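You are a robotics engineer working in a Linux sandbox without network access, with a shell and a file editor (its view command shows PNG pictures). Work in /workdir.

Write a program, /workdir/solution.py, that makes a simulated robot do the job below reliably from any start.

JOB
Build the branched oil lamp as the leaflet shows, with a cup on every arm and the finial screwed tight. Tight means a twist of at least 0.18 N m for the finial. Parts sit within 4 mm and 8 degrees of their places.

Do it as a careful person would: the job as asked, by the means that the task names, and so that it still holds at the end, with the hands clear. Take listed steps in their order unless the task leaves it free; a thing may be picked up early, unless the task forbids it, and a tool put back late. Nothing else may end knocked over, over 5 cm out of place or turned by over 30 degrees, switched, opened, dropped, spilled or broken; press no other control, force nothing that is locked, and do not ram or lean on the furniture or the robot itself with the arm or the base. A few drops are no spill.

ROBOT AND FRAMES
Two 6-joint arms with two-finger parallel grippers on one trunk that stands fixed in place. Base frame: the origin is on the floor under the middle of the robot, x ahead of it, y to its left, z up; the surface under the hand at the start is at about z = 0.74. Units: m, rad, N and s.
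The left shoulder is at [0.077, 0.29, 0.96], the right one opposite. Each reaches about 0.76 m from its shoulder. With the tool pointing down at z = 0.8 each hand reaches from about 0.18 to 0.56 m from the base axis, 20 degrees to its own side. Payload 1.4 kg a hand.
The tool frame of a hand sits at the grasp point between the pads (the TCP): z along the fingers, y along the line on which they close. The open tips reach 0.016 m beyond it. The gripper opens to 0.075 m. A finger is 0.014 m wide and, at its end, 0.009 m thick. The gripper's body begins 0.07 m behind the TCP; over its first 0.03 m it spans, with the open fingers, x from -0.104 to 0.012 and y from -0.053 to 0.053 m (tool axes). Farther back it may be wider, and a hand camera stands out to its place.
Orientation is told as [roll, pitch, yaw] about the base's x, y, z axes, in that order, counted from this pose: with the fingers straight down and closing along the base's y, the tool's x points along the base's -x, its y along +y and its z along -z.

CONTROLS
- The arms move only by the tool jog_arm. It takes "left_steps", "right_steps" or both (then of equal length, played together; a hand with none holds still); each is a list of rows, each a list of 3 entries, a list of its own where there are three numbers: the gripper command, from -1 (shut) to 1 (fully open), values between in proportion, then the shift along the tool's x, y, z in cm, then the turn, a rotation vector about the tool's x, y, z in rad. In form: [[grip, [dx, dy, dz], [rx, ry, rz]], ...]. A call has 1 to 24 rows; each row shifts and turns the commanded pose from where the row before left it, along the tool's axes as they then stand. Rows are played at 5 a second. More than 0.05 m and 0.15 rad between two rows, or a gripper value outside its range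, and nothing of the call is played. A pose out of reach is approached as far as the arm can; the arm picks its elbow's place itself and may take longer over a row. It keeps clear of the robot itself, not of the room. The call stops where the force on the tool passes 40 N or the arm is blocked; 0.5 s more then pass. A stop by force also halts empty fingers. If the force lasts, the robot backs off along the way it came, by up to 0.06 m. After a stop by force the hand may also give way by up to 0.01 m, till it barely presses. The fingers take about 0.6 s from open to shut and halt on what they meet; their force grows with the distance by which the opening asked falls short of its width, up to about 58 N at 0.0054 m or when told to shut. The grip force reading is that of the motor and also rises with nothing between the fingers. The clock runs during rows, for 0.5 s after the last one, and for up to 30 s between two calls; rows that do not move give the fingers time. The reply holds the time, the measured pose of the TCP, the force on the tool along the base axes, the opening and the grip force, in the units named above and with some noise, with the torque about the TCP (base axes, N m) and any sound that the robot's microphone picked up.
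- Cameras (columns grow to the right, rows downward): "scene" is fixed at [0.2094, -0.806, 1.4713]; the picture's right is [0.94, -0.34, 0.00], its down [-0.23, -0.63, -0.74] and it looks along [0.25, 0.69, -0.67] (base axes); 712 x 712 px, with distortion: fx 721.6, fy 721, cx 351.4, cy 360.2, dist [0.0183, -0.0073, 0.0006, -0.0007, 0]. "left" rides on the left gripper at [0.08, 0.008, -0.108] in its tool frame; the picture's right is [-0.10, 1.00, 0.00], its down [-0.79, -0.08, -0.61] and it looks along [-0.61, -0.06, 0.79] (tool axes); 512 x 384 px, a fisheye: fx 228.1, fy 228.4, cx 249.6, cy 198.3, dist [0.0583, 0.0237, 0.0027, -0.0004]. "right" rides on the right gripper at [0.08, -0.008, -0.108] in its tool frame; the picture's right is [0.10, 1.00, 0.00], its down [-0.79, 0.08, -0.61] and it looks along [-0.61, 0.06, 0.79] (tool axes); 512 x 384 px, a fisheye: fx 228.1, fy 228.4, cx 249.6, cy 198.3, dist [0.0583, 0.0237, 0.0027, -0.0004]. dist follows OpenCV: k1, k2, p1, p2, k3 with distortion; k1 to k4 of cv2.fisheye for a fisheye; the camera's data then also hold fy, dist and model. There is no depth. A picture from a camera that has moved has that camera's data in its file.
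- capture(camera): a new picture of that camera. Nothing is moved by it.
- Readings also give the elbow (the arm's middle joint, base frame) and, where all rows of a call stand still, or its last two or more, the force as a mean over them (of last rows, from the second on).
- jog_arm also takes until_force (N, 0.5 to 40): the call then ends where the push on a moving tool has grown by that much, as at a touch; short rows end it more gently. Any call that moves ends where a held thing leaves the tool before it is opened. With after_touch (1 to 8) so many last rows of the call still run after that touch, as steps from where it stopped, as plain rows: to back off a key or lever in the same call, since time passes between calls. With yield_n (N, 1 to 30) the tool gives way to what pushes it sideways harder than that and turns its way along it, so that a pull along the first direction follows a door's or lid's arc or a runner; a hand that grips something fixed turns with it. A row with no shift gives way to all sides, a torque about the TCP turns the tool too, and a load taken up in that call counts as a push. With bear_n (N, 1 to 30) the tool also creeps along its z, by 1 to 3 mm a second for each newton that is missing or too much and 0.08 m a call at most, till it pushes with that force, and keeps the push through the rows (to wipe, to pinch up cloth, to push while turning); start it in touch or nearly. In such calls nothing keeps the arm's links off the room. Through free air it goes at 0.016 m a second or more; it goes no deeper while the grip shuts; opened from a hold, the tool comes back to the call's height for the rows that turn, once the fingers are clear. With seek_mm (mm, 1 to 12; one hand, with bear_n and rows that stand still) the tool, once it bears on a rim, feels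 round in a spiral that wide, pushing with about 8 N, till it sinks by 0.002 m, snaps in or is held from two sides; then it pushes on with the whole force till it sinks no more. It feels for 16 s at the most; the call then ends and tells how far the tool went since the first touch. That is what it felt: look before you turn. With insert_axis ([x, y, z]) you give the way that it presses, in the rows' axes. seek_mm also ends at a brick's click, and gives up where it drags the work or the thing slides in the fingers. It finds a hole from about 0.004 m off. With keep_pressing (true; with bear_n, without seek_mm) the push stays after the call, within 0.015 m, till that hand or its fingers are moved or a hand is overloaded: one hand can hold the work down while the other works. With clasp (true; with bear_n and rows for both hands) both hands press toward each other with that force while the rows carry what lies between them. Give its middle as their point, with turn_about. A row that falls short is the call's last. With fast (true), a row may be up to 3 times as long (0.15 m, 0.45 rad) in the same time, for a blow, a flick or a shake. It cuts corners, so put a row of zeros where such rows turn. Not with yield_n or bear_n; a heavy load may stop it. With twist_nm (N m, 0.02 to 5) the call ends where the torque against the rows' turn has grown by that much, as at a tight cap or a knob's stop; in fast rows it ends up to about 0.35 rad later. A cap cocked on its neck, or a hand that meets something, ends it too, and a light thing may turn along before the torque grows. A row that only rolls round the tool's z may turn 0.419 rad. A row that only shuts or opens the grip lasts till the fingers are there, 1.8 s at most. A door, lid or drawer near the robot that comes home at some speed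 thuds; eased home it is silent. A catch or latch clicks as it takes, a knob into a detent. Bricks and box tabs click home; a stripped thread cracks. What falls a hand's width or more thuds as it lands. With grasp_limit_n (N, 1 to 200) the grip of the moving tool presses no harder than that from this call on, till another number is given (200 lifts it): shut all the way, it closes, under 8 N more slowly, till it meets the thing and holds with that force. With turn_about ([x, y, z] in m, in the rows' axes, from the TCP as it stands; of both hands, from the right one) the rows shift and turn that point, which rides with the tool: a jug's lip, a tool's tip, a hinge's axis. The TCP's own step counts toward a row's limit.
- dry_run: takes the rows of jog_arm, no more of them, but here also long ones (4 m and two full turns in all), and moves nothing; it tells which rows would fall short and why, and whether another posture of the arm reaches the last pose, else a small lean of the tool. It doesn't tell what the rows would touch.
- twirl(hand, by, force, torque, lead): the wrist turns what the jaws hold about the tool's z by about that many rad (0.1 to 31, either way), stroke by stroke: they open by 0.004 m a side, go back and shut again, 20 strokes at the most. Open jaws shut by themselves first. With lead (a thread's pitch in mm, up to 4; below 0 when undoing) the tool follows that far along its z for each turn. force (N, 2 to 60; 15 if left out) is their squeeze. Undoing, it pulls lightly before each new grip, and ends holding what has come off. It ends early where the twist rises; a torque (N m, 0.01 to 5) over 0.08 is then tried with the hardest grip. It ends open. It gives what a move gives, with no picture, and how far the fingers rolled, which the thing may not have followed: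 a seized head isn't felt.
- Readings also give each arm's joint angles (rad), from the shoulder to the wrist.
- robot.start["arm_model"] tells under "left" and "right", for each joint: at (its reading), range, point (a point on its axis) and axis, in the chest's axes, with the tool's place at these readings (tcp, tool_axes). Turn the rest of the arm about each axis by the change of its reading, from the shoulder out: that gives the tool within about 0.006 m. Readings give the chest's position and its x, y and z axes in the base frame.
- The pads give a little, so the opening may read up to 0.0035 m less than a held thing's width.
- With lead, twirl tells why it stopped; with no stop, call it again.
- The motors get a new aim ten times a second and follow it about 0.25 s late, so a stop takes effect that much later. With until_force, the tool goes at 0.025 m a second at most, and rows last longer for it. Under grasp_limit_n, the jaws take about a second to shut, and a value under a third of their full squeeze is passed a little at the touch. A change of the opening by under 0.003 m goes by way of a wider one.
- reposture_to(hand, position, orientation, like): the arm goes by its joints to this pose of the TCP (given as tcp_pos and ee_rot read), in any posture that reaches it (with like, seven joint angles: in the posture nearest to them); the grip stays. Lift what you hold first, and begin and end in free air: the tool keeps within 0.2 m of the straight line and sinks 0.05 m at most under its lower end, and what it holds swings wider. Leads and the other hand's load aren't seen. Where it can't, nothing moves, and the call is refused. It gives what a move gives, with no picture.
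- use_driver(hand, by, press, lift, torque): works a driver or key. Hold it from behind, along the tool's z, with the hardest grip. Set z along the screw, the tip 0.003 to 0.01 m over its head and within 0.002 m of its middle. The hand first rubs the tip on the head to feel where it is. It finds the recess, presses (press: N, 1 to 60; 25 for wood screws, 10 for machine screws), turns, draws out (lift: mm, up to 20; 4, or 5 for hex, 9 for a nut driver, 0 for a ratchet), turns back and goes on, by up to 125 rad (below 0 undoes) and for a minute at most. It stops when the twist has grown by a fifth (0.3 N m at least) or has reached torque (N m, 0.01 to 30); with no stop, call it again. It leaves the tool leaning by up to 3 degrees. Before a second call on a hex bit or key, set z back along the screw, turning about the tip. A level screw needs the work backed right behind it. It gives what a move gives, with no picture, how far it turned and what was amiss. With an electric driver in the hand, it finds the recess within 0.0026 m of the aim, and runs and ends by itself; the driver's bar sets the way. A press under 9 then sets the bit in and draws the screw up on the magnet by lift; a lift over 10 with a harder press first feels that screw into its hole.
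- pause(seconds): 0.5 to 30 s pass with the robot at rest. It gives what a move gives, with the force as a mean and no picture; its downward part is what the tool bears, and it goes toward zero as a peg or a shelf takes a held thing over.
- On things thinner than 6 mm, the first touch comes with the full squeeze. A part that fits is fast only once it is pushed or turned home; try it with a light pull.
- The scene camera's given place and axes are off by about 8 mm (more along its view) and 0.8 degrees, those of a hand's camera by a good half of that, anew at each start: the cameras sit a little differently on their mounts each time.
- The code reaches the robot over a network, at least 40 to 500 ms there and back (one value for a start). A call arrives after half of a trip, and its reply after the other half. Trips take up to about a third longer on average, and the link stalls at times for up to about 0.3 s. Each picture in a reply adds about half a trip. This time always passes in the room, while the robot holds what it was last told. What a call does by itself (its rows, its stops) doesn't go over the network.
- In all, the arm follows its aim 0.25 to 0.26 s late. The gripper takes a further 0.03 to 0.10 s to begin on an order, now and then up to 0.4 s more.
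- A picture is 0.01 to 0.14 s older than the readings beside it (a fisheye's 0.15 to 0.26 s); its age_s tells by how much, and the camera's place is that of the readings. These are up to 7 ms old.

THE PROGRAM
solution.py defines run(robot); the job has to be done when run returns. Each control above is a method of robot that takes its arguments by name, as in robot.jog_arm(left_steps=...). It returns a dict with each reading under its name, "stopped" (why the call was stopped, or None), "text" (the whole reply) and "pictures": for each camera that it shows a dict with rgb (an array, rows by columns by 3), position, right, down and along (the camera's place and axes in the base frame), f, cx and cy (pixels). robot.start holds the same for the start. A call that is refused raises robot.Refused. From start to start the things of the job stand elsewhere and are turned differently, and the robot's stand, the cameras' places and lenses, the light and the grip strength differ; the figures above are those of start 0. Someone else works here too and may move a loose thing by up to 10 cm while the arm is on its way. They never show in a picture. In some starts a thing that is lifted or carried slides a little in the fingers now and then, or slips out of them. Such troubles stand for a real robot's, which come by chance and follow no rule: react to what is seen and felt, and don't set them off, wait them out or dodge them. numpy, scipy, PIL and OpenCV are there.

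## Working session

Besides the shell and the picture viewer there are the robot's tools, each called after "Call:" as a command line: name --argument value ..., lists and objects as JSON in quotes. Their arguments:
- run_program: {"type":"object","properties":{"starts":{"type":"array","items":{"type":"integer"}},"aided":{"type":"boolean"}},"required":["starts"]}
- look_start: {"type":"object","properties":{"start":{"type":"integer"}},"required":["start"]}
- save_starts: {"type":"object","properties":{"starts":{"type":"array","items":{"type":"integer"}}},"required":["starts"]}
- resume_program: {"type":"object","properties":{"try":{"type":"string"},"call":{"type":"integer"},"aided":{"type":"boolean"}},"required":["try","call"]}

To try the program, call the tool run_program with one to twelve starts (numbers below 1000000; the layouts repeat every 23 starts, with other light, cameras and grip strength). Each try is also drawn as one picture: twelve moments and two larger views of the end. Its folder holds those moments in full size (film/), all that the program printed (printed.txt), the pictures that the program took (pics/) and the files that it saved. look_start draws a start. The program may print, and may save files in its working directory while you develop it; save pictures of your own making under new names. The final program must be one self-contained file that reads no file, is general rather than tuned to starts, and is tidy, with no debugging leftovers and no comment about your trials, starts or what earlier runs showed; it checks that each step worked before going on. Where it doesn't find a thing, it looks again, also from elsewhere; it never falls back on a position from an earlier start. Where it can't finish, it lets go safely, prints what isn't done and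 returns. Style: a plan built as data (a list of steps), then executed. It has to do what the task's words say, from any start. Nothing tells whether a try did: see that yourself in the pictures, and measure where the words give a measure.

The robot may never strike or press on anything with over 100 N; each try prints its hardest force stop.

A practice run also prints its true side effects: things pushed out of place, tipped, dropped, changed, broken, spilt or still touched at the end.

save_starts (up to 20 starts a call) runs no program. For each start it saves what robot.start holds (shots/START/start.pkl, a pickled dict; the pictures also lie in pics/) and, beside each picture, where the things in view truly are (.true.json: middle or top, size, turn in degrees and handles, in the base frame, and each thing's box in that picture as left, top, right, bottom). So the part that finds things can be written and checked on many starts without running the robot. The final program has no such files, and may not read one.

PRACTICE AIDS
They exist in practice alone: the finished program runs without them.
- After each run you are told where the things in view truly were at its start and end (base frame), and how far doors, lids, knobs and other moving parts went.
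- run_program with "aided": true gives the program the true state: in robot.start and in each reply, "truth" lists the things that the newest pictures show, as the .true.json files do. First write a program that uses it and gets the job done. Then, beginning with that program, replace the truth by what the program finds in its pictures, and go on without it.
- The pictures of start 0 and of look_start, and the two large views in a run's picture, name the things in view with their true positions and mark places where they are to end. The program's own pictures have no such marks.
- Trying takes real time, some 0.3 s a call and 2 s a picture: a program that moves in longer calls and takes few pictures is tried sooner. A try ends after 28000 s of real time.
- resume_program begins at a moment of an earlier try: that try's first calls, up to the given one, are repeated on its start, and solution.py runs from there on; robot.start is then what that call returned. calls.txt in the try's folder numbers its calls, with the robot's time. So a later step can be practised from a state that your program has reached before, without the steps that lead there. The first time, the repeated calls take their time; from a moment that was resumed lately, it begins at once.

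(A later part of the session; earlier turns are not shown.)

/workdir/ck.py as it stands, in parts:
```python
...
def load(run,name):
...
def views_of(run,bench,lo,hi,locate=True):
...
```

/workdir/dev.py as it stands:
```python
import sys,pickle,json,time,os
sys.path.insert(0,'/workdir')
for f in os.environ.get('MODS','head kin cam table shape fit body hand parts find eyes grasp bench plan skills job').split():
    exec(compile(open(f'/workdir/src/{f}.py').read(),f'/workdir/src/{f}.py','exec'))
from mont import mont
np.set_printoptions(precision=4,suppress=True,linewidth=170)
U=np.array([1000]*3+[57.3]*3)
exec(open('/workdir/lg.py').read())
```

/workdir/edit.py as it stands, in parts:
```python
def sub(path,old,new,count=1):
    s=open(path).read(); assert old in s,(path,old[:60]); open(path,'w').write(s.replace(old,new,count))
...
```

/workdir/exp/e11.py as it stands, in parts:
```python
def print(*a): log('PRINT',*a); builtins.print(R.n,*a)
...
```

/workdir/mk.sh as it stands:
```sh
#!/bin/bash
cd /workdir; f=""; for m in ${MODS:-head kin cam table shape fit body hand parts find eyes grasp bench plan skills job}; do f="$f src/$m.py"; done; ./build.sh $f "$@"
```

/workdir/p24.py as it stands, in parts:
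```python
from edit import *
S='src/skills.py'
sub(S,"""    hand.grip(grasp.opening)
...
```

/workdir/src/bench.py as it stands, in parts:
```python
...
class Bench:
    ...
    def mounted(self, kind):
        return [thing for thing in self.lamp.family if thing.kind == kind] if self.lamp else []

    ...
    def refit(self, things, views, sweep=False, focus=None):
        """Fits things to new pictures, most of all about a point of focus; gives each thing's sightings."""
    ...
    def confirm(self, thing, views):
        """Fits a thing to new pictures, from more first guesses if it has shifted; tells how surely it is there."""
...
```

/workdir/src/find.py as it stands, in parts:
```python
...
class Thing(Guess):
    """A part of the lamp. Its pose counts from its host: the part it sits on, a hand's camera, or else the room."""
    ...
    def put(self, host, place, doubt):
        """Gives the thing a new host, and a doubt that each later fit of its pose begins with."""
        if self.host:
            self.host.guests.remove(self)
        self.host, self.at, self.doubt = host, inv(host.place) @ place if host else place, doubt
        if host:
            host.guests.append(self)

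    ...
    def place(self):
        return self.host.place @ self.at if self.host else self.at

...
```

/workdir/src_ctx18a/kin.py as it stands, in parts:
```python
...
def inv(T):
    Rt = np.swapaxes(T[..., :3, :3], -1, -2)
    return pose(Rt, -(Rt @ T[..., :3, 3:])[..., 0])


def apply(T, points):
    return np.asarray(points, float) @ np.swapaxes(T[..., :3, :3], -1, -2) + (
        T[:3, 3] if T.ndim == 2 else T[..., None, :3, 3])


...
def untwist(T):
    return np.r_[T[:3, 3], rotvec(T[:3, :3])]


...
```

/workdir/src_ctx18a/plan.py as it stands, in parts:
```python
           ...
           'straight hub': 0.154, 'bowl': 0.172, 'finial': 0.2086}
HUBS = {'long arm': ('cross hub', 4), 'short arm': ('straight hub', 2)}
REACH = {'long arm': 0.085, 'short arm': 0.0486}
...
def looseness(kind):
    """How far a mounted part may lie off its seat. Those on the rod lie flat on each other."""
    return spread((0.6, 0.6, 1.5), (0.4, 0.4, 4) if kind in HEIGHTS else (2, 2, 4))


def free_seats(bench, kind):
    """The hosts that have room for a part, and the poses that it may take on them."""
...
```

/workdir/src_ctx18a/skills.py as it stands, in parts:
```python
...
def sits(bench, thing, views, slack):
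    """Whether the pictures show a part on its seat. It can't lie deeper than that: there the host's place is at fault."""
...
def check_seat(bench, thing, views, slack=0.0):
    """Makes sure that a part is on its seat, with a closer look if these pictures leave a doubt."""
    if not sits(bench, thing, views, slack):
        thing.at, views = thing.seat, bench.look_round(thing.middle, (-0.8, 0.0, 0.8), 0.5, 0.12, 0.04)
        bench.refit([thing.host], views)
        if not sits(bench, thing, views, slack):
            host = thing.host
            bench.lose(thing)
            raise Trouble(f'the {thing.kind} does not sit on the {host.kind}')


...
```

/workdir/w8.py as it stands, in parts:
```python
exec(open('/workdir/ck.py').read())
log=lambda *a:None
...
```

```bash
cd /workdir; export OMP_NUM_THREADS=1; ls runs/031_start118/ck*; cat > x4.py <<'E'
exec(open('/workdir/ck.py').read())
b=load('031_start118','953')[0]
vs=views_of('031_start118',b,946,953)
arm=min(b.mounted('long arm'),key=lambda a:np.linalg.norm(apply(a.place,[0.11,0,0.02])-[0.447,-0.18,0.85]))
print(len(vs),apply(arm.place,[REACH[arm.kind],0,0.0245]))
print(b.confirm(arm,vs)); print(apply(arm.place,[REACH[arm.kind],0,0.0245]), untwist(inv(arm.seat)@arm.at)*U)
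host,seat=[(h,s) for h,s in free_seats(b,'cup') if h is arm][0]
cup=Thing('cup',arm.place@seat); cup.seat=seat; cup.put(arm,arm.place@seat,looseness('cup')); b.things.append(cup)
print(sits(b,cup,vs,0))
E
python3 x4.py | cut -c1-200; sed -n 1,110p src/plan.py
```

```text
runs/031_start118/ck_1091.pkl
runs/031_start118/ck_656.pkl
runs/031_start118/ck_828.pkl
runs/031_start118/ck_83.pkl
runs/031_start118/ck_953.pkl
runs/031_start118/ck_boot.pkl
3 [ 0.45 -0.18  0.85]
953|0   fit long arm [-0.6  0.4  0.2  0.5  0.   0.3] l=0.56 s=0.54/121,0.51/99,0.65/140 loc [1, 1, 1]
0.8536271046833753
[ 0.45 -0.17  0.86] [-1.28  0.25 -0.4   3.31  1.34 -1.89]
953|0   fit cup [ 0.   0.1  0.1 -0.2  0.2  0.6] l=0.81 s=0.80/114,0.77/110,0.76/109 loc [1, 1, 1]
953|0   sits [-0.01  0.45  0.42 -3.7   0.97  2.01]
True


# ---------------------------------------------------------------- where the parts belong

ROD_TOP = 0.218
HEIGHTS = {'dish': 0.024, 'short baluster': 0.046, 'cross hub': 0.076, 'tall baluster': 0.094,
           'straight hub': 0.154, 'bowl': 0.172, 'finial': 0.2086}
HUBS = {'long arm': ('cross hub', 4), 'short arm': ('straight hub', 2)}
REACH = {'long arm': 0.085, 'short arm': 0.0486}


def turns(n):
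    return pose(spin(2, np.arange(n) * 2 * np.pi / n))


def lead(kind):
    """How far above its seat a part first meets its host."""
    return ROD_TOP - HEIGHTS[kind] if kind in HEIGHTS else 0.0157 if kind in HUBS else 0.0075


def hover(kind):
    """How far above its host a part is brought through free air."""
    return 0.009 if kind == 'finial' else 0.025


def looseness(kind):
    """How far a mounted part may lie off its seat. Those on the rod lie flat on each other."""
    return spread((0.6, 0.6, 1.5), (0.4, 0.4, 4) if kind in HEIGHTS else (2, 2, 4))


def free_seats(bench, kind):
    """The hosts that have room for a part, and the poses that it may take on them."""
    if kind in HEIGHTS:
        seats = shift(z=HEIGHTS[kind]) @ turns(4 if 'hub' in kind else 72)
        return [(rod, seat) for rod in bench.mounted('rod') for seat in seats]
    if kind in HUBS:
        seats = turns(HUBS[kind][1]) @ shift(x=SOCKET / 1000, z=0.018)
        return [(hub, seat) for hub in bench.mounted(HUBS[kind][0]) for seat in seats
                if all(gap(seat, arm.at)[0] > 0.012 for arm in hub.guests)]
    return [(arm, shift(x=reach, z=0.0245) @ turn) for name, reach in REACH.items() for arm in bench.mounted(name)
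            for turn in turns(72) if not arm.guests]


def handy(kind, place):
    """The straight hub has to point ahead and to the left: then the right hand reaches both of its sockets."""
    return kind != 'straight hub' or place[0, 0] * place[1, 0] > 0


# ---------------------------------------------------------------- choosing grasps

SLACK = 0.007                       # how much wider than a part the fingers open to let it go
STROKE = 2.3                        # how far the wrist turns the finial in one go
STANDOFF = 0.06                     # how far before a grasp the careful moves begin


class Stop:
    """Tool poses, one for each candidate of a plan, where a hand has to stand clear of obstacles.

    Obstacles without a table are given in a part's axes, and only the gripper counts against them."""
    HOPELESS, LEAST, ENOUGH = -0.003, 0.002, 0.008

    def __init__(self, hand, tools, width, obstacles):
        self.hand, self.tools, self.width, self.obstacles = hand, tools, np.minimum(width, Hand.OPEN), obstacles

    def strain(self, index, grace):
        """How awkward the poses are for the arm; infinite where it can't stand."""
        if not self.obstacles.table:
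            return 0.0
        tools = self.tools[index]
        q, room = self.hand.rough_joints(tools)
        room = room + min(20 * grace, 0.06)
        lowest = (tools[:, 2, :3] @ CORNERS.T).min(1) + tools[:, 2, 3] - np.abs(tools[:, 2, 1]) * self.width[index] / 2
        return np.where((room > 0.08) & (lowest > TABLE), 0.03 / np.maximum(room - 0.04, 0.04)
                        + 0.1 * np.abs(q[:, 4] - np.pi / 2), np.inf)

    def room(self, index):
        hand, tools, width = self.hand, self.tools[index], self.width[index]
        if not self.obstacles.table:
            return self.obstacles.room(gripper(hand.side, tools, width), self.ENOUGH, self.HOPELESS)
        q = hand.joints(tools)[0]
        return np.minimum(self.obstacles.room(hand.solids(q, width), self.ENOUGH, self.HOPELESS),
                          hand.off_trunk(q, width, self.ENOUGH, self.HOPELESS))


def sift(cost, stops, wanted=10, patience=4000, grace=0.0):
    """The candidates that pass all stops, with that much grace, the best first, and their costs."""
    index = np.nonzero(np.isfinite(cost))[0]
    cost = cost[index]
    for stop in stops:
        cost = cost + stop.strain(index, grace) / np.sqrt(len(stops))
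        index, cost = index[np.isfinite(cost)], cost[np.isfinite(cost)]
    room, tried = np.zeros(len(index)), np.arange(min(patience, len(index)))
    ranks = np.argsort(cost)[tried + ((tried / patience) ** 2 * (len(index) - len(tried))).astype(int)]
    for batch in np.split(ranks, [50, 150, 300, 600, 1000, 1500, 2200, 3000]):
        room[batch] = Stop.ENOUGH
        for stop in stops:
            batch = batch[room[batch] > Stop.LEAST]
            if len(batch):
                room[batch] = np.minimum(room[batch], stop.room(index[batch]) + grace)
        if (room > Stop.LEAST).sum() >= 3 * wanted or (room > 0.005).sum() >= wanted:
            break
    cost = cost + 0.0025 / np.maximum(room, 1e-6)
    passed = np.nonzero(room > Stop.LEAST)[0]
    passed = passed[np.argsort(cost[passed])]
    return index[passed], cost[passed]


class Snug(Stop):
    """The fingers on a part, or drawn back from it: they may come as close as they like, but must not touch."""
```

```bash
cd /workdir; export OMP_NUM_THREADS=1; python3 - <<'E'
from edit import *
sub('src/skills.py','''        bench.refit([thing.host], views)
        if not sits''','''        if thing.kind != 'cup' or not bench.confirm(thing.host, views):
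            bench.refit([thing.host], views)
        if not sits''')
E
cat mockall.sh; cat exp/full.py exp/e11.py; (timeout 280 ./mockall.sh 26 27; tail -3 runs/mock/26.txt runs/mock/27.txt | cut -c1-200)
```

```text
#!/bin/bash
cd /workdir; export OMP_NUM_THREADS=1; echo ${@:-$(seq 23 45)} | xargs -n1 -P2 python3 mock.py > v/mock.txt 2>&1; sort v/mock.txt
STACK_ONLY=[]
def print(*a): log('PRINT',*a); builtins.print(R.n,*a)
def traced(name):
    f=globals()[name]
    def g(*a,**k):
        t=time.process_time()
        d=[x.side if isinstance(x,Hand) else '%s%s'%(x.kind,(x.middle*1e3).round()) if isinstance(x,Thing) else '%s %s pivot %.2f drop %.3f tilt %.0f'%(x.hand.side,x.kind,x.pivot,x.drop,np.degrees(np.arccos(-x.aim(0)[2,2] if x.hand.load else 1))) if isinstance(x,Mount) else 'grasp pinch %s z %s d %.1f'%((x.pinch*1e3).round(),x.tools[:3,2],x.depth*1e3) if isinstance(x,Grasps) else '' for x in a]
        if not name.startswith('plan'): log(' >',name,*[x for x in d if x])
        r=f(*a,**k)
        if name.startswith('plan'): log(' ',name,*[x for x in d if x],'cpu %.1f'%(time.process_time()-t),len(r) if isinstance(r,list) else r is not None)
        return r
    globals()[name]=g
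for name in 'pick put_down slide hand_over seat plan_direct plan_pass plan_stagings plan_slides'.split(): traced(name)
_search=Bench.search
def search(self,views,low,high):
    old=list(self.things); _search(self,views,low,high)
    log(' search',len(views),'found',[(t.kind,(t.middle*1e3).round().tolist(),round(float(t.likeness),2)) for t in self.things if t not in old][:3],'missing',{k:v for k,v in self.missing().items() if v})
Bench.search=search
import resource
def logged(bench,name,step):
    def g(*a):
        n=R.n; log('==',name)
        try: step(*a)
        except Trouble:
            if R.n>n and len(CK)<7: CK.append(1); checkpoint(str(R.n),(bench,))
            if START in STACK_ONLY and 'finial' in name and bench.mounted('bowl') and not bench.held() and R.n>n+60: raise RuntimeError('finial failed')
            raise
        if R.n>n:
            log('   done real %.0f cpu %.0f rss %d'%(time.time()-T0,time.process_time(),resource.getrusage(resource.RUSAGE_SELF).ru_maxrss//1024))
            if not CK and step is find_parts: CK.append(1); checkpoint('boot',(bench,))
        if time.time()-T0>LIMIT: raise RuntimeError('time is up')
    return g
CK=[]; LIMIT=5400
START=int(os.getcwd().split('start')[-1].split('/')[0]) if 'start' in os.getcwd() else -1
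def main(robot):
    bench=Bench(robot); plan=PLAN
    log('cwd',os.getcwd())
    if START in STACK_ONLY: plan=[p for p in PLAN if 'arm' not in p[0] and 'cup' not in p[0]]
    if START in STACK_ONLY: global SETBACKS; SETBACKS=3
    undone=carry_out(bench,[(n,logged(bench,n,s),a) for n,s,a in plan])
    print('undone',undone[:1],len(undone))
_missing=Bench.find_missing; SWEEPS=[0]
def find_missing(self):
    if any(self.missing().values()): SWEEPS[0]+=1
    if time.time()-T0>LIMIT: raise RuntimeError('time is up')
    _missing(self)
Bench.find_missing=find_missing
26 FAIL [mount cup 1 of 6] calls 315 rows 3532 pics 164 cpu 66 {'slide': 1, 'pick': 9, 'tight': 4, 'hand_over': 3, 'put_down': 2}
27 FAIL [mount cup 1 of 6] calls 393 rows 4322 pics 194 cpu 96 {'pick': 14, 'tight': 7, 'put_down': 7, 'slide': 1, 'hand_over': 4}
tail: option used in invalid context -- 3
```

```bash
cd /workdir; tail -n 12 runs/mock/26.txt | cut -c1-200; cat mock.py
```

```text
299   pushed -3.0018805973700546
299   on pin -3.0018805973700546 [[ 0.1699 -0.1032]
 [ 0.2097  7.9347]]
301    VP left span 0.24 elev 21 az 133 cpu 0.5
301   off [ 1.0904  0.7299  6.2797  0.2635 -0.3937  0.    ]
303   tap [0. 0.] [-1.1406 -0.6276 -9.2406]
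304   pushed -3.001880597407469
304   on pin -3.001880597407469 [[ 0.2098 -0.1695]
 [ 0.264   7.128 ]]
306 mount cup 1 of 6: the cup does not go on the long arm
308    plan_stagings right cup[ 0.28 -0.18] cpu 0.2 50
314    put_down right cpu 0.1 
exec(open('/workdir/dev.py').read())
import traceback, builtins
os.makedirs('runs/mock',exist_ok=True)
class Mock:
    class Refused(Exception): pass
    def __init__(s):
        s.start=pickle.load(open('/workdir/shots/0/start.pkl','rb')); s.r=dict(s.start); s.calls=s.pics=s.rows=0; s.block={k:0 for k in SIDES}; s.bench=None
        s.T={k:pose(Rotation.from_euler('xyz',s.r[k+'_ee_rot']).as_matrix()@DOWN,s.r[k+'_tcp_pos']) for k in SIDES}
    def jog_arm(s,**k):
        s.calls+=1; text=''
        for side in SIDES:
            Q=[]
            for g,d,r in k.get(side+'_steps',[]):
                assert np.linalg.norm(d)<=5 and np.linalg.norm(r)<=(0.419 if abs(r[0])+abs(r[1])+np.abs(d).sum()<1e-9 else 0.15),(d,r)
                T=s.T[side]@twist(np.r_[np.array(d)/100,r]); s.rows+=1
                q,room=inverse(side,T)
                if min((q-Q_LOW).min(),(Q_HIGH-q).min())<-0.01 or room<-0.3: text='out of reach'; log('   MOCK out of reach',side,np.degrees(q).round()); break
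                s.T[side]=T; w=0.0375*(g+1); Q.append(q)
                if w>s.block[side]: s.block[side]=0
                s.r[side+'_width']=max(w,s.block[side])
            s.r[side+'_tcp_pos']=s.T[side][:3,3]; s.r[side+'_ee_rot']=Rotation.from_matrix(s.T[side][:3,:3]@DOWN).as_euler('xyz')
        return dict(s.r,stopped=None,text=text)
def log(*a): builtins.print('%d'%M.calls,*a,file=LOGF,flush=True)
print=log; SETBACKS=2; said=lambda r:''
class S:
    support,count=0.9,100
def look(self,hand,*a):
    M.pics+=1; v=View(M.start['pictures'][hand.side],hand.lens,hand.place,hand.side); v.q=hand.q; hand.view=v; return v
Eyes.look=Eyes.glance=look; Hand.STIFFNESS=Hand.STIFFNESS*1e9
Bench.confirm=lambda self,t,v:True
Bench.refit=lambda self,things,views,*a:{t:[S] for t in things}
Bench.gone=lambda self,v:[]; Bench.brass_at=lambda *a:(1,100)
def align_lamp(self):
    v=self.look_round(apply(self.lamp.at,0.11*EZ),(-0.7,0.7),0.7,0.19,0.1)
    if len(v)<2: log('   WARN align views',len(v))
Bench.align_lamp=align_lamp
Strokes.twist=property(lambda s:0.4*(s.turned+s.angle>8)); caught=lambda h:True; Clutter.rack_gone=lambda s,v:False
_regrip=Strokes.regrip
def regrip(s,f):
    try: _regrip(s,f)
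    except Slip: pass
    M.block[s.hand.side]=0.0264
Strokes.regrip=regrip
def unshape(d): s=Shape(); s.__dict__.update(d); return s
def survey(self):
    B=pickle.load(open(f'ds/{N}_bench.pkl','rb')); C=self.clutter=Clutter.__new__(Clutter); C.__dict__.update(B['clutter'])
    C.top=(unshape(B['top'][0]),B['top'][1]); C.rack=[(unshape(s),a) for s,a in B['rack']]; C.base=np.eye(4)
    for h in self.hands: self.park(h)
    if not any(k=='foot' for k,_ in B['things']): B['things']+=[(k,a) for k,a,*_ in pickle.load(open(f'ds/{N}_found.pkl','rb')) if k=='foot']
    for k,at in B['things']:
        t=Thing(k,at)
        if k=='foot': self.lamp=t; t.at=pose(spin(2,N*1.0),np.r_[at[:2,3],TABLE]); Thing('rod',t.at).put(t,t.at,spread(0.2,0.1))
        self.things+=t.family
    self.fixed=Obstacles((C.points,0.001),(TRUNK,0)); self.eyes.map=True; self.align_lamp()
Bench.survey=survey
Bench.search=lambda *a:0
_take=take_hold
def take_hold(bench,hand,thing,grasp,*a):
    M.block[hand.side]=float(grasp.width); _take(bench,hand,thing,grasp,*a)
    if thing.kind!='foot': thing.at=inv(hand.linkage.mount)@twist(hand.rng.normal(0,1,6)*[5e-4,2e-4,7e-4,0.004,0.015,0.004])@hand.linkage.mount@thing.at
def traced(name):
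    f=globals()[name]
    def g(*a,**k):
        t=time.process_time(); c=M.calls; r=f(*a,**k)
        d=[x.side if isinstance(x,Hand) else '%s%s'%(x.kind,x.middle[:2].round(2)) if isinstance(x,Thing) else x.hand.side+' pivot %.2f drop %.3f'%(x.pivot,x.drop) if isinstance(x,Mount) else '' for x in a]
        log('  ',name,*[x for x in d if x],'cpu %.1f'%(time.process_time()-t),len(r) if isinstance(r,list) else '' if r is None else bool(r)); STAT[name]=STAT.get(name,0)+1; return r
    globals()[name]=g
for name in os.environ.get('TR','pick put_down slide hand_over seat plan_direct plan_pass plan_stagings plan_slides').split(): traced(name)
_watch=Bench.watch
def watch(self,hand,*a,**k):
    t=time.process_time(); r=_watch(self,hand,*a,**k)
    if r: d=r[0].at[:3,3]-a[0]; log('   VP',hand.side,'span %.2f elev %.0f az %.0f'%(np.linalg.norm(d),np.degrees(np.arcsin(unit(d)[2])),np.degrees(np.arctan2(d[1],d[0]))%360),'cpu %.1f'%(time.process_time()-t))
    if not r: log('   WARN no viewpoint',hand.side,a[0].round(3)); STAT['noview']=STAT.get('noview',0)+1
    return r
Bench.watch=watch
_follow=Hand.follow
def follow(self,tools,*a,**k):
    if BENCH.lamp and len(tools):
        q=self.joints(np.array(tools))[0]; near=[t for t in BENCH.things if np.linalg.norm(t.middle-self.tool[:3,3])<0.0 or t.host is self]
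        r=BENCH.obstacles([x for t in near for x in t.family]+(self.other.guests)).room(self.solids(q))
        if r.min()<-0.001: log('   WARN glide room %.1f'%(r.min()*1e3),self.side,traceback.extract_stack()[-3].name,traceback.extract_stack()[-4].name); STAT['tight']=STAT.get('tight',0)+1
    return _follow(self,tools,*a,**k)
Hand.follow=follow
if __name__=='__main__':
  for N in map(int,sys.argv[1:]):
    LOGF=open(f'runs/mock/{N}.txt','w'); M=Mock(); STAT={}; t0=time.process_time(); BENCH=Bench(M); done='all'
    try:
        name=''
        def logged(n,f):
            def g(*a): log(n); f(*a)
            return g
        un=carry_out(BENCH,[(n,logged(n,f),a) for n,f,a in PLAN])
        if un: done='FAIL ['+un[0]+']'
    except Exception: log(traceback.format_exc()); done='EXC '+name
    builtins.print(N,done,'calls',M.calls,'rows',M.rows,'pics',M.pics,'cpu %.0f'%(time.process_time()-t0),{k:v for k,v in STAT.items() if not k.startswith(('plan','best','seat'))},flush=True)
```

```bash
cd /workdir; sed -i 's/^Strokes.twist=property/on_pin=lambda *a:True\nStrokes.twist=property/' mock.py; cp -r src src_ctx19a; ./mk.sh exp/dbg.py exp/full.py exp/e11.py; python3 -c "import ast;ast.parse(open('solution.py').read())"; free -m; df -h /workdir | tail -1
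```

```text
               total        used        free      shared  buff/cache   available
Mem:            3987         461        3167          13         642        3525
Swap:              0           0           0
/dev/vda        252G   17G   66G  20% /
```

Call:
run_program --starts '[138,139,140,141,142,143,144,145]'

```text
start 138: the program ran to its end; ended at 3461 s after 1307 calls; force stops 0; side effects: none; picture: runs/032_start138/film.png
truly, at the start (base frame, m): lamp foot middle [0.49, -0.04, 0.849], turned -90.0 degrees; drip dish middle [0.699, -0.294, 0.751], turned 126.0 degrees; short baluster middle [0.441, -0.484, 0.755], turned -53.0 degrees; cross hub middle [0.481, -0.2, 0.749], turned -50.0 degrees; long lamp arm middle [0.521, 0.146, 0.747], turned -10.0 degrees; oil cup middle [0.377, -0.016, 0.754], turned -92.0 degrees; long lamp arm middle [0.684, 0.34, 0.747], turned 108.0 degrees; oil cup middle [0.461, 0.231, 0.754], turned -161.0 degrees; long lamp arm middle [0.677, 0.215, 0.748], turned 133.0 degrees; oil cup middle [0.642, -0.082, 0.754], turned -145.0 degrees; long lamp arm middle [0.336, 0.092, 0.747], turned -26.0 degrees; oil cup middle [0.668, 0.058, 0.754], turned -154.0 degrees; tall baluster middle [0.416, -0.326, 0.77], turned 58.0 degrees; straight hub middle [0.362, -0.164, 0.749], turned -88.0 degrees; short lamp arm middle [0.542, 0.384, 0.766], turned -89.0 degrees; oil cup middle [0.668, 0.141, 0.754], turned 155.0 degrees
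truly, at the end (base frame, m): lamp foot middle [0.362, -0.112, 0.849], turned -53.0 degrees; drip dish middle [0.363, -0.111, 0.775], turned 111.0 degrees; short baluster middle [0.362, -0.112, 0.801], turned -2.0 degrees; cross hub middle [0.362, -0.111, 0.825], turned -54.0 degrees; long lamp arm middle [0.415, -0.073, 0.841], turned 36.0 degrees; oil cup middle [0.45, -0.048, 0.87], turned -85.0 degrees; long lamp arm middle [0.309, -0.15, 0.841], turned -144.0 degrees; oil cup middle [0.299, -0.024, 0.87], turned -166.0 degrees; long lamp arm middle [0.324, -0.058, 0.841], turned 126.0 degrees; oil cup middle [0.426, -0.199, 0.87], turned -172.0 degrees; long lamp arm middle [0.401, -0.165, 0.841], turned -54.0 degrees; oil cup middle [0.274, -0.175, 0.87], turned 160.0 degrees; tall baluster middle [0.363, -0.112, 0.864], turned 98.0 degrees; straight hub middle [0.362, -0.111, 0.903], turned -145.0 degrees; short lamp arm middle [0.323, -0.138, 0.92], turned -145.0 degrees; oil cup middle [0.42, -0.071, 0.949], turned 111.0 degrees
205 mount short baluster 1 of 1: the bowl is not where it was
1307 undone [] 0

start 139: the program ran to its end; ended at 3387 s after 1360 calls; force stops 0; side effects: none; picture: runs/032_start139/film.png
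truly, at the start (base frame, m): lamp foot middle [0.44, -0.14, 0.849], turned -90.0 degrees; drip dish middle [0.627, -0.325, 0.751], turned -115.0 degrees; short baluster middle [0.643, -0.158, 0.755], turned 70.0 degrees; cross hub middle [0.3, -0.182, 0.749], turned 168.0 degrees; long lamp arm middle [0.321, 0.376, 0.747], turned -8.0 degrees; oil cup middle [0.315, -0.029, 0.754], turned 34.0 degrees; long lamp arm middle [0.445, 0.028, 0.747], turned 88.0 degrees; oil cup middle [0.368, 0.054, 0.754], turned -140.0 degrees; long lamp arm middle [0.626, 0.013, 0.748], turned 88.0 degrees; oil cup middle [0.489, -0.296, 0.754], turned -36.0 degrees; long lamp arm middle [0.413, 0.226, 0.769], turned 88.0 degrees; oil cup middle [0.574, -0.15, 0.754], turned -69.0 degrees; tall baluster middle [0.361, -0.415, 0.77], turned 123.0 degrees; straight hub middle [0.335, -0.362, 0.749], turned -179.0 degrees; short lamp arm middle [0.453, 0.206, 0.77], turned 88.0 degrees; oil cup middle [0.53, 0.009, 0.754], turned 58.0 degrees
truly, at the end (base frame, m): lamp foot middle [0.373, -0.116, 0.849], turned -134.0 degrees; drip dish middle [0.373, -0.116, 0.775], turned -66.0 degrees; short baluster middle [0.373, -0.117, 0.801], turned 95.0 degrees; cross hub middle [0.373, -0.117, 0.825], turned -138.0 degrees; long lamp arm middle [0.417, -0.165, 0.841], turned -48.0 degrees; oil cup middle [0.319, -0.161, 0.949], turned 29.0 degrees; long lamp arm middle [0.329, -0.068, 0.841], turned 132.0 degrees; oil cup middle [0.301, -0.037, 0.87], turned -166.0 degrees; long lamp arm middle [0.421, -0.072, 0.841], turned 42.0 degrees; oil cup middle [0.294, -0.19, 0.87], turned -5.0 degrees; long lamp arm middle [0.324, -0.161, 0.841], turned -138.0 degrees; oil cup middle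 [0.446, -0.196, 0.87], turned -40.0 degrees; tall baluster middle [0.373, -0.116, 0.864], turned 165.0 degrees; straight hub middle [0.373, -0.116, 0.903], turned -140.0 degrees; short lamp arm middle [0.409, -0.086, 0.92], turned 40.0 degrees; oil cup middle [0.452, -0.044, 0.87], turned 53.0 degrees
274 mount long arm 1 of 4: the cup is not where it was
320 mount long arm 1 of 4: the left hand was held up
328 mount long arm 1 of 4: the left hand was held up
541 mount long arm 4 of 4: the right hand was held up
556 mount long arm 4 of 4: the long arm is not where it was
1360 undone [] 0

start 140: the program ran to its end; ended at 3440 s after 1318 calls; force stops 0; side effects: none; picture: runs/032_start140/film.png
truly, at the start (base frame, m): lamp foot middle [0.362, -0.101, 0.849], turned -87.0 degrees; drip dish middle [0.554, -0.332, 0.751], turned 58.0 degrees; short baluster middle [0.314, -0.243, 0.755], turned 55.0 degrees; cross hub middle [0.318, -0.412, 0.749], turned 168.0 degrees; long lamp arm middle [0.283, 0.074, 0.747], turned -122.0 degrees; oil cup middle [0.445, 0.053, 0.754], turned 115.0 degrees; long lamp arm middle [0.203, 0.229, 0.74], turned -9.0 degrees; oil cup middle [0.593, 0.335, 0.754], turned 13.0 degrees; long lamp arm middle [0.304, 0.419, 0.748], turned -3.0 degrees; oil cup middle [0.503, -0.182, 0.754], turned 4.0 degrees; long lamp arm middle [0.583, 0.21, 0.747], turned -170.0 degrees; oil cup middle [0.275, 0.142, 0.754], turned -179.0 degrees; tall baluster middle [0.586, -0.115, 0.77], turned 108.0 degrees; straight hub middle [0.285, -0.543, 0.749], turned 158.0 degrees; short lamp arm middle [0.601, 0.061, 0.747], turned -122.0 degrees; oil cup middle [0.439, 0.138, 0.754], turned -168.0 degrees
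truly, at the end (base frame, m): lamp foot middle [0.359, -0.109, 0.849], turned -136.0 degrees; drip dish middle [0.36, -0.108, 0.775], turned 88.0 degrees; short baluster middle [0.359, -0.108, 0.801], turned 22.0 degrees; cross hub middle [0.359, -0.109, 0.825], turned 42.0 degrees; long lamp arm middle [0.403, -0.157, 0.841], turned -48.0 degrees; oil cup middle [0.432, -0.188, 0.87], turned 95.0 degrees; long lamp arm middle [0.31, -0.153, 0.841], turned -138.0 degrees; oil cup middle [0.412, -0.062, 0.949], turned -44.0 degrees; long lamp arm middle [0.408, -0.064, 0.841], turned 42.0 degrees; oil cup middle [0.287, -0.028, 0.87], turned 27.0 degrees; long lamp arm middle [0.315, -0.06, 0.841], turned 132.0 degrees; oil cup middle [0.306, -0.155, 0.949], turned 79.0 degrees; tall baluster middle [0.36, -0.108, 0.864], turned 153.0 degrees; straight hub middle [0.359, -0.108, 0.903], turned -139.0 degrees; short lamp arm middle [0.394, -0.077, 0.92], turned 41.0 degrees; oil cup middle [0.439, -0.036, 0.87], turned 177.0 degrees
1318 undone [] 0

start 141: the program ran to its end; ended at 3597 s after 1452 calls; force stops 1, the hardest at 40 N; side effects: none; picture: runs/032_start141/film.png
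truly, at the start (base frame, m): lamp foot middle [0.395, -0.114, 0.849], turned 152.0 degrees; drip dish middle [0.586, -0.287, 0.751], turned 76.0 degrees; short baluster middle [0.583, -0.167, 0.755], turned 65.0 degrees; cross hub middle [0.485, -0.563, 0.749], turned 38.0 degrees; long lamp arm middle [0.349, 0.231, 0.747], turned 101.0 degrees; oil cup middle [0.536, -0.017, 0.754], turned -11.0 degrees; long lamp arm middle [0.418, 0.295, 0.769], turned 96.0 degrees; oil cup middle [0.383, 0.072, 0.754], turned 163.0 degrees; long lamp arm middle [0.628, 0.147, 0.747], turned 64.0 degrees; oil cup middle [0.655, -0.086, 0.754], turned 14.0 degrees; long lamp arm middle [0.659, 0.008, 0.748], turned 55.0 degrees; oil cup middle [0.473, 0.062, 0.754], turned -150.0 degrees; tall baluster middle [0.347, -0.424, 0.77], turned -124.0 degrees; straight hub middle [0.617, -0.458, 0.749], turned 96.0 degrees; short lamp arm middle [0.353, 0.414, 0.747], turned -115.0 degrees; oil cup middle [0.654, 0.329, 0.754], turned 111.0 degrees
truly, at the end (base frame, m): lamp foot middle [0.361, -0.102, 0.849], turned 138.0 degrees; drip dish middle [0.36, -0.101, 0.775], turned 104.0 degrees; short baluster middle [0.361, -0.101, 0.801], turned 101.0 degrees; cross hub middle [0.361, -0.102, 0.825], turned -44.0 degrees; long lamp arm middle [0.408, -0.147, 0.841], turned -44.0 degrees; oil cup middle [0.284, -0.027, 0.87], turned 2.0 degrees; long lamp arm middle [0.314, -0.056, 0.841], turned 136.0 degrees; oil cup middle [0.287, -0.179, 0.87], turned 156.0 degrees; long lamp arm middle [0.316, -0.149, 0.841], turned -134.0 degrees; oil cup middle [0.439, -0.177, 0.87], turned 1.0 degrees; long lamp arm middle [0.407, -0.054, 0.841], turned 46.0 degrees; oil cup middle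 [0.436, -0.024, 0.87], turned -155.0 degrees; tall baluster middle [0.36, -0.102, 0.864], turned -131.0 degrees; straight hub middle [0.361, -0.102, 0.903], turned -134.0 degrees; short lamp arm middle [0.328, -0.136, 0.92], turned -134.0 degrees; oil cup middle [0.312, -0.153, 0.949], turned 42.0 degrees
63 place the foot: the foot is not where it was
84 place the foot: the foot is not where it was
132 place the foot: the foot is not where it was
416 mount long arm 3 of 4: the fingers did not close on the long arm as they should
1452 undone [] 0

start 142: the program ran to its end; ended at 2901 s after 1203 calls; force stops 0; side effects: none; picture: runs/032_start142/film.png
truly, at the start (base frame, m): lamp foot middle [0.527, 0.03, 0.849], turned -106.0 degrees; drip dish middle [0.703, -0.151, 0.751], turned 105.0 degrees; short baluster middle [0.362, -0.207, 0.755], turned 133.0 degrees; cross hub middle [0.734, -0.363, 0.749], turned -1.0 degrees; long lamp arm middle [0.374, 0.408, 0.769], turned 91.0 degrees; oil cup middle [0.543, 0.159, 0.754], turned 173.0 degrees; long lamp arm middle [0.414, 0.409, 0.769], turned 91.0 degrees; oil cup middle [0.63, 0.196, 0.754], turned -112.0 degrees; long lamp arm middle [0.454, 0.409, 0.769], turned 91.0 degrees; oil cup middle [0.337, 0.143, 0.754], turned 97.0 degrees; long lamp arm middle [0.592, 0.285, 0.747], turned 10.0 degrees; oil cup middle [0.487, 0.239, 0.754], turned -6.0 degrees; tall baluster middle [0.457, -0.15, 0.77], turned -58.0 degrees; straight hub middle [0.373, -0.063, 0.749], turned 19.0 degrees; short lamp arm middle [0.412, 0.24, 0.747], turned 6.0 degrees; oil cup middle [0.364, 0.055, 0.754], turned -108.0 degrees
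truly, at the end (base frame, m): lamp foot middle [0.357, -0.102, 0.849], turned -48.0 degrees; drip dish middle [0.357, -0.103, 0.775], turned 104.0 degrees; short baluster middle [0.357, -0.102, 0.801], turned -123.0 degrees; cross hub middle [0.357, -0.102, 0.825], turned 38.0 degrees; long lamp arm middle [0.317, -0.05, 0.841], turned 128.0 degrees; oil cup middle [0.443, -0.037, 0.87], turned 140.0 degrees; long lamp arm middle [0.41, -0.062, 0.841], turned 38.0 degrees; oil cup middle [0.302, -0.145, 0.949], turned -151.0 degrees; long lamp arm middle [0.305, -0.142, 0.841], turned -142.0 degrees; oil cup middle [0.292, -0.017, 0.87], turned 66.0 degrees; long lamp arm middle [0.397, -0.155, 0.841], turned -52.0 degrees; oil cup middle [0.413, -0.059, 0.949], turned -64.0 degrees; tall baluster middle [0.358, -0.102, 0.864], turned -85.0 degrees; straight hub middle [0.357, -0.102, 0.903], turned 38.0 degrees; short lamp arm middle [0.32, -0.131, 0.92], turned -142.0 degrees; oil cup middle [0.272, -0.168, 0.87], turned -122.0 degrees
79 place the foot: the short baluster is not where it was
1203 undone [] 0

start 143: the program ran to its end; ended at 2910 s after 1246 calls; force stops 0; side effects: none; picture: runs/032_start143/film.png
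truly, at the start (base frame, m): lamp foot middle [0.543, -0.008, 0.849], turned -147.0 degrees; drip dish middle [0.591, -0.283, 0.751], turned 33.0 degrees; short baluster middle [0.403, -0.077, 0.755], turned -14.0 degrees; cross hub middle [0.534, -0.436, 0.749], turned -172.0 degrees; long lamp arm middle [0.341, 0.304, 0.747], turned 117.0 degrees; oil cup middle [0.379, -0.162, 0.754], turned 14.0 degrees; long lamp arm middle [0.354, 0.239, 0.747], turned -17.0 degrees; oil cup middle [0.315, -0.021, 0.754], turned 89.0 degrees; long lamp arm middle [0.403, 0.456, 0.748], turned 54.0 degrees; oil cup middle [0.51, 0.16, 0.754], turned -98.0 degrees; long lamp arm middle [0.656, 0.19, 0.747], turned 55.0 degrees; oil cup middle [0.675, 0.318, 0.754], turned 154.0 degrees; tall baluster middle [0.661, -0.453, 0.77], turned -77.0 degrees; straight hub middle [0.412, -0.385, 0.749], turned 98.0 degrees; short lamp arm middle [0.608, 0.137, 0.747], turned 164.0 degrees; oil cup middle [0.62, -0.153, 0.754], turned -18.0 degrees
truly, at the end (base frame, m): lamp foot middle [0.366, -0.11, 0.849], turned -131.0 degrees; drip dish middle [0.367, -0.11, 0.775], turned 53.0 degrees; short baluster middle [0.366, -0.111, 0.801], turned 39.0 degrees; cross hub middle [0.366, -0.11, 0.825], turned -132.0 degrees; long lamp arm middle [0.317, -0.066, 0.841], turned 138.0 degrees; oil cup middle [0.316, -0.161, 0.949], turned -23.0 degrees; long lamp arm middle [0.415, -0.154, 0.841], turned -42.0 degrees; oil cup middle [0.286, -0.038, 0.87], turned 66.0 degrees; long lamp arm middle [0.322, -0.159, 0.841], turned -132.0 degrees; oil cup middle [0.438, -0.03, 0.87], turned -141.0 degrees; long lamp arm middle [0.41, -0.062, 0.841], turned 48.0 degrees; oil cup middle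 [0.416, -0.06, 0.949], turned 100.0 degrees; tall baluster middle [0.366, -0.11, 0.864], turned -58.0 degrees; straight hub middle [0.366, -0.11, 0.903], turned -135.0 degrees; short lamp arm middle [0.333, -0.144, 0.92], turned -135.0 degrees; short lamp arm middle [0.399, -0.076, 0.92], turned 45.0 degrees
342 mount long arm 2 of 4: the fingers did not close on the long arm as they should
398 mount long arm 3 of 4: the long arm slipped out of the fingers
1246 undone [] 0

start 144: the program ran to its end; ended at 3161 s after 1219 calls; force stops 0; side effects: none; picture: runs/032_start144/film.png
truly, at the start (base frame, m): lamp foot middle [0.438, -0.133, 0.849], turned -66.0 degrees; drip dish middle [0.69, -0.317, 0.751], turned -65.0 degrees; short baluster middle [0.448, -0.581, 0.755], turned -71.0 degrees; cross hub middle [0.463, -0.405, 0.749], turned 4.0 degrees; long lamp arm middle [0.633, 0.363, 0.747], turned -36.0 degrees; oil cup middle [0.484, 0.011, 0.754], turned 30.0 degrees; long lamp arm middle [0.386, 0.43, 0.747], turned -42.0 degrees; oil cup middle [0.363, 0.118, 0.754], turned 34.0 degrees; long lamp arm middle [0.621, -0.078, 0.748], turned 30.0 degrees; oil cup middle [0.592, 0.12, 0.754], turned 69.0 degrees; long lamp arm middle [0.349, 0.218, 0.747], turned 123.0 degrees; oil cup middle [0.333, 0.01, 0.754], turned 176.0 degrees; tall baluster middle [0.354, -0.344, 0.77], turned 79.0 degrees; straight hub middle [0.344, -0.41, 0.749], turned 138.0 degrees; short lamp arm middle [0.513, 0.098, 0.747], turned 178.0 degrees; oil cup middle [0.401, 0.017, 0.754], turned 30.0 degrees
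truly, at the end (base frame, m): lamp foot middle [0.36, -0.113, 0.849], turned -51.0 degrees; drip dish middle [0.36, -0.113, 0.775], turned 19.0 degrees; short baluster middle [0.36, -0.113, 0.801], turned 114.0 degrees; cross hub middle [0.36, -0.113, 0.825], turned 40.0 degrees; long lamp arm middle [0.31, -0.155, 0.841], turned -140.0 degrees; oil cup middle [0.291, -0.03, 0.87], turned 51.0 degrees; long lamp arm middle [0.318, -0.063, 0.841], turned 130.0 degrees; oil cup middle [0.43, -0.195, 0.87], turned -9.0 degrees; long lamp arm middle [0.411, -0.071, 0.841], turned 40.0 degrees; oil cup middle [0.277, -0.183, 0.87], turned 9.0 degrees; long lamp arm middle [0.403, -0.163, 0.841], turned -50.0 degrees; oil cup middle [0.303, -0.155, 0.949], turned -176.0 degrees; tall baluster middle [0.359, -0.113, 0.864], turned -179.0 degrees; straight hub middle [0.36, -0.113, 0.903], turned -144.0 degrees; short lamp arm middle [0.398, -0.085, 0.92], turned 36.0 degrees; oil cup middle [0.442, -0.044, 0.87], turned 39.0 degrees
1219 undone [] 0

start 145: the program ran to its end; ended at 2655 s after 1125 calls; force stops 0; side effects: none; picture: runs/032_start145/film.png
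truly, at the start (base frame, m): lamp foot middle [0.324, -0.118, 0.849], turned -80.0 degrees; drip dish middle [0.614, -0.269, 0.751], turned 72.0 degrees; short baluster middle [0.283, -0.429, 0.755], turned 166.0 degrees; cross hub middle [0.657, -0.503, 0.749], turned 69.0 degrees; long lamp arm middle [0.308, 0.106, 0.747], turned 130.0 degrees; oil cup middle [0.401, 0.035, 0.754], turned 58.0 degrees; long lamp arm middle [0.466, 0.117, 0.747], turned -158.0 degrees; oil cup middle [0.606, -0.066, 0.754], turned -84.0 degrees; long lamp arm middle [0.43, 0.363, 0.753], turned -6.0 degrees; oil cup middle [0.269, 0.296, 0.754], turned 76.0 degrees; long lamp arm middle [0.588, 0.262, 0.748], turned 98.0 degrees; oil cup middle [0.496, -0.18, 0.754], turned 19.0 degrees; tall baluster middle [0.484, -0.275, 0.77], turned 5.0 degrees; straight hub middle [0.325, -0.31, 0.749], turned -134.0 degrees; short lamp arm middle [0.64, 0.142, 0.747], turned 176.0 degrees; oil cup middle [0.605, -0.148, 0.754], turned 18.0 degrees
truly, at the end (base frame, m): lamp foot middle [0.348, -0.108, 0.849], turned -49.0 degrees; drip dish middle [0.349, -0.108, 0.775], turned 105.0 degrees; short baluster middle [0.349, -0.107, 0.801], turned 156.0 degrees; cross hub middle [0.349, -0.108, 0.825], turned 129.0 degrees; long lamp arm middle [0.307, -0.057, 0.841], turned 129.0 degrees; oil cup middle [0.266, -0.177, 0.87], turned 50.0 degrees; long lamp arm middle [0.39, -0.159, 0.841], turned -51.0 degrees; oil cup middle [0.403, -0.064, 0.949], turned -68.0 degrees; long lamp arm middle [0.298, -0.15, 0.841], turned -141.0 degrees; oil cup middle [0.293, -0.152, 0.949], turned 81.0 degrees; long lamp arm middle [0.399, -0.066, 0.841], turned 39.0 degrees; oil cup middle [0.28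, -0.025, 0.87], turned 50.0 degrees; tall baluster middle [0.349, -0.108, 0.864], turned 12.0 degrees; straight hub middle [0.348, -0.108, 0.903], turned -141.0 degrees; short lamp arm middle [0.311, -0.137, 0.92], turned -141.0 degrees; oil cup middle [0.432, -0.039, 0.87], turned 34.0 degrees
1125 undone [] 0
```

```bash
cd /workdir; ls runs/032_start138/film | tail -5; for s in 138 139 140 141 142 143 144 145; do echo "== $s"; grep -a "tighten \|stroke" runs/032_start$s/log.txt | tail -n 3 | cut -c1-170; grep -ac "stroke " runs/032_start$s/log.txt; grep -a "stroke " runs/032_start$s/log.txt | tail -n 1 | cut -c1-100;  grep -a "sits" runs/032_start$s/log.txt | tail -n 7 | head -n 1; done
```

```text
07_1484s.png
08_2033s.png
09_2509s.png
10_3254s.png
11_3461s.png
== 138
1293|3429   tighten 0.650 0.607 off [ 0.85  0.1  -0.71] F [-1.9 -2.8 -1.4] T [-0.04 -0.08  0.39] 0.39 w 24.8
1294|3430   tighten 0.700 0.650 off [ 0.79  0.18 -0.74] F [-0.3 -1.   0. ] T [-0.07  0.05  0.49] 0.47 w 24.8
1299|3434 == tighten the finial
17
1273|3391   stroke 36.7 1.17 stopped in row 11 (right hand): the torque grew by the amount asked; th
1299|3434   sits [-0.17 -0.18 -0.26  0.02  0.01 -0.41]
== 139
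1333|3323   tighten 1.000 0.946 off [ 0.93 -0.23  0.49] F [ 1.9 -0.3  0.9] T [0.07 0.13 0.45] 0.42 w 24.9
1334|3324   tighten 1.050 0.993 off [ 1.05 -0.23  0.29] F [ 0.1 -0.9  0.7] T [0.15 0.13 0.49] 0.44 w 24.9
1339|3328 == tighten the finial
17
1307|3283   stroke 36.7 1.39 stopped in row 13 (right hand): the torque grew by the amount asked; th
1339|3328   sits [-0.17 -0.03 -0.28 -0.18 -0.03 -0.78]
== 140
1304|3410   tighten 0.550 0.504 off [-0.44  1.21  1.02] F [8.1 2.9 3.3] T [0.1  0.3  0.46] 0.38 w 24.8
1305|3412   tighten 0.600 0.560 off [ 0.59 -0.1   1.01] F [ 0.4 -0.5  0.2] T [0.   0.17 0.4 ] 0.36 w 24.8
1310|3416 == tighten the finial
17
1287|3379   stroke 36.7 1.22 stopped in row 12 (right hand): the torque grew by the amount asked; th
1310|3416   sits [ 0.02  0.17  0.13  0.    0.03 -0.01]
== 141
1438|3570   tighten 0.500 0.452 off [-0.   -1.31 -0.78] F [-0.5 -1.7 -2.7] T [-0.02 -0.08  0.36] 0.36 w 26.1
1439|3572   tighten 0.550 0.499 off [-0.02 -1.25 -0.84] F [ 0.2 -2.  -1. ] T [0.09 0.05 0.45] 0.40 w 26.1
1444|3575 == tighten the finial
17
1422|3543   stroke 36.7 1.33 stopped in row 13 (right hand): the torque grew by the amount asked; th
1444|3575   sits [-0.07 -0.14  0.16 -0.21  0.09  0.18]
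== 142
1189|2875   tighten 0.750 0.702 off [ 1.17  0.55 -0.1 ] F [-2.1 -1.4  0.6] T [0.06 0.14 0.4 ] 0.37 w 25.5
1190|2876   tighten 0.800 0.753 off [1.31 0.64 0.12] F [1.7 2.  0.4] T [-0.02  0.11  0.39] 0.37 w 25.1
1195|2880 == tighten the finial
17
1168|2842   stroke 36.7 1.32 stopped in row 13 (right hand): the torque grew by the amount asked; th
1195|2880   sits [-0.02 -0.17  0.05 -0.01 -0.12  0.25]
== 143
1232|2883   tighten 0.500 0.450 off [ 0.39 -0.58 -0.84] F [ 2.1  0.4 -0.1] T [0.04 0.23 0.43] 0.39 w 25.2
1233|2884   tighten 0.550 0.498 off [ 0.49 -0.68 -1.14] F [ 0.4 -0.3  0.2] T [0.08 0.22 0.4 ] 0.36 w 25.3
1238|2887 == tighten the finial
17
1215|2852   stroke 36.7 1.42 stopped in row 14 (right hand): the torque grew by the amount asked; th
1238|2887   sits [ 0.02 -0.19  0.13 -0.05  0.06  0.16]
== 144
1205|3131   tighten 0.450 0.407 off [-0.03 -1.6  -0.98] F [-3.  -2.6 -0.5] T [0.04 0.02 0.38] 0.37 w 25.6
1206|3132   tighten 0.500 0.451 off [ 0.18 -1.24 -0.7 ] F [-1.   0.  -1.2] T [-0.11 -0.02  0.38] 0.38 w 25.6
1211|3136 == tighten the finial
17
1189|3098   stroke 36.7 1.41 stopped in row 13 (right hand): the torque grew by the amount asked; th
1211|3136   sits [ 0.06 -0.09 -0.15  0.06 -0.2  -0.04]
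== 145
1111|2631   tighten 0.550 0.503 off [ 0.15  0.41 -1.31] F [ 1.6  1.3 -1.7] T [-0.08  0.1   0.36] 0.35 w 24.9
1112|2632   tighten 0.600 0.547 off [ 0.2   0.51 -1.24] F [-1.4 -0.9 -3.7] T [-0.01  0.14  0.38] 0.36 w 25.0
1117|2635 == tighten the finial
17
1093|2598   stroke 36.7 1.32 stopped in row 13 (right hand): the torque grew by the amount asked; th
1117|2635   sits [ 0.05 -0.02 -0.33 -0.08  0.09 -1.89]
```

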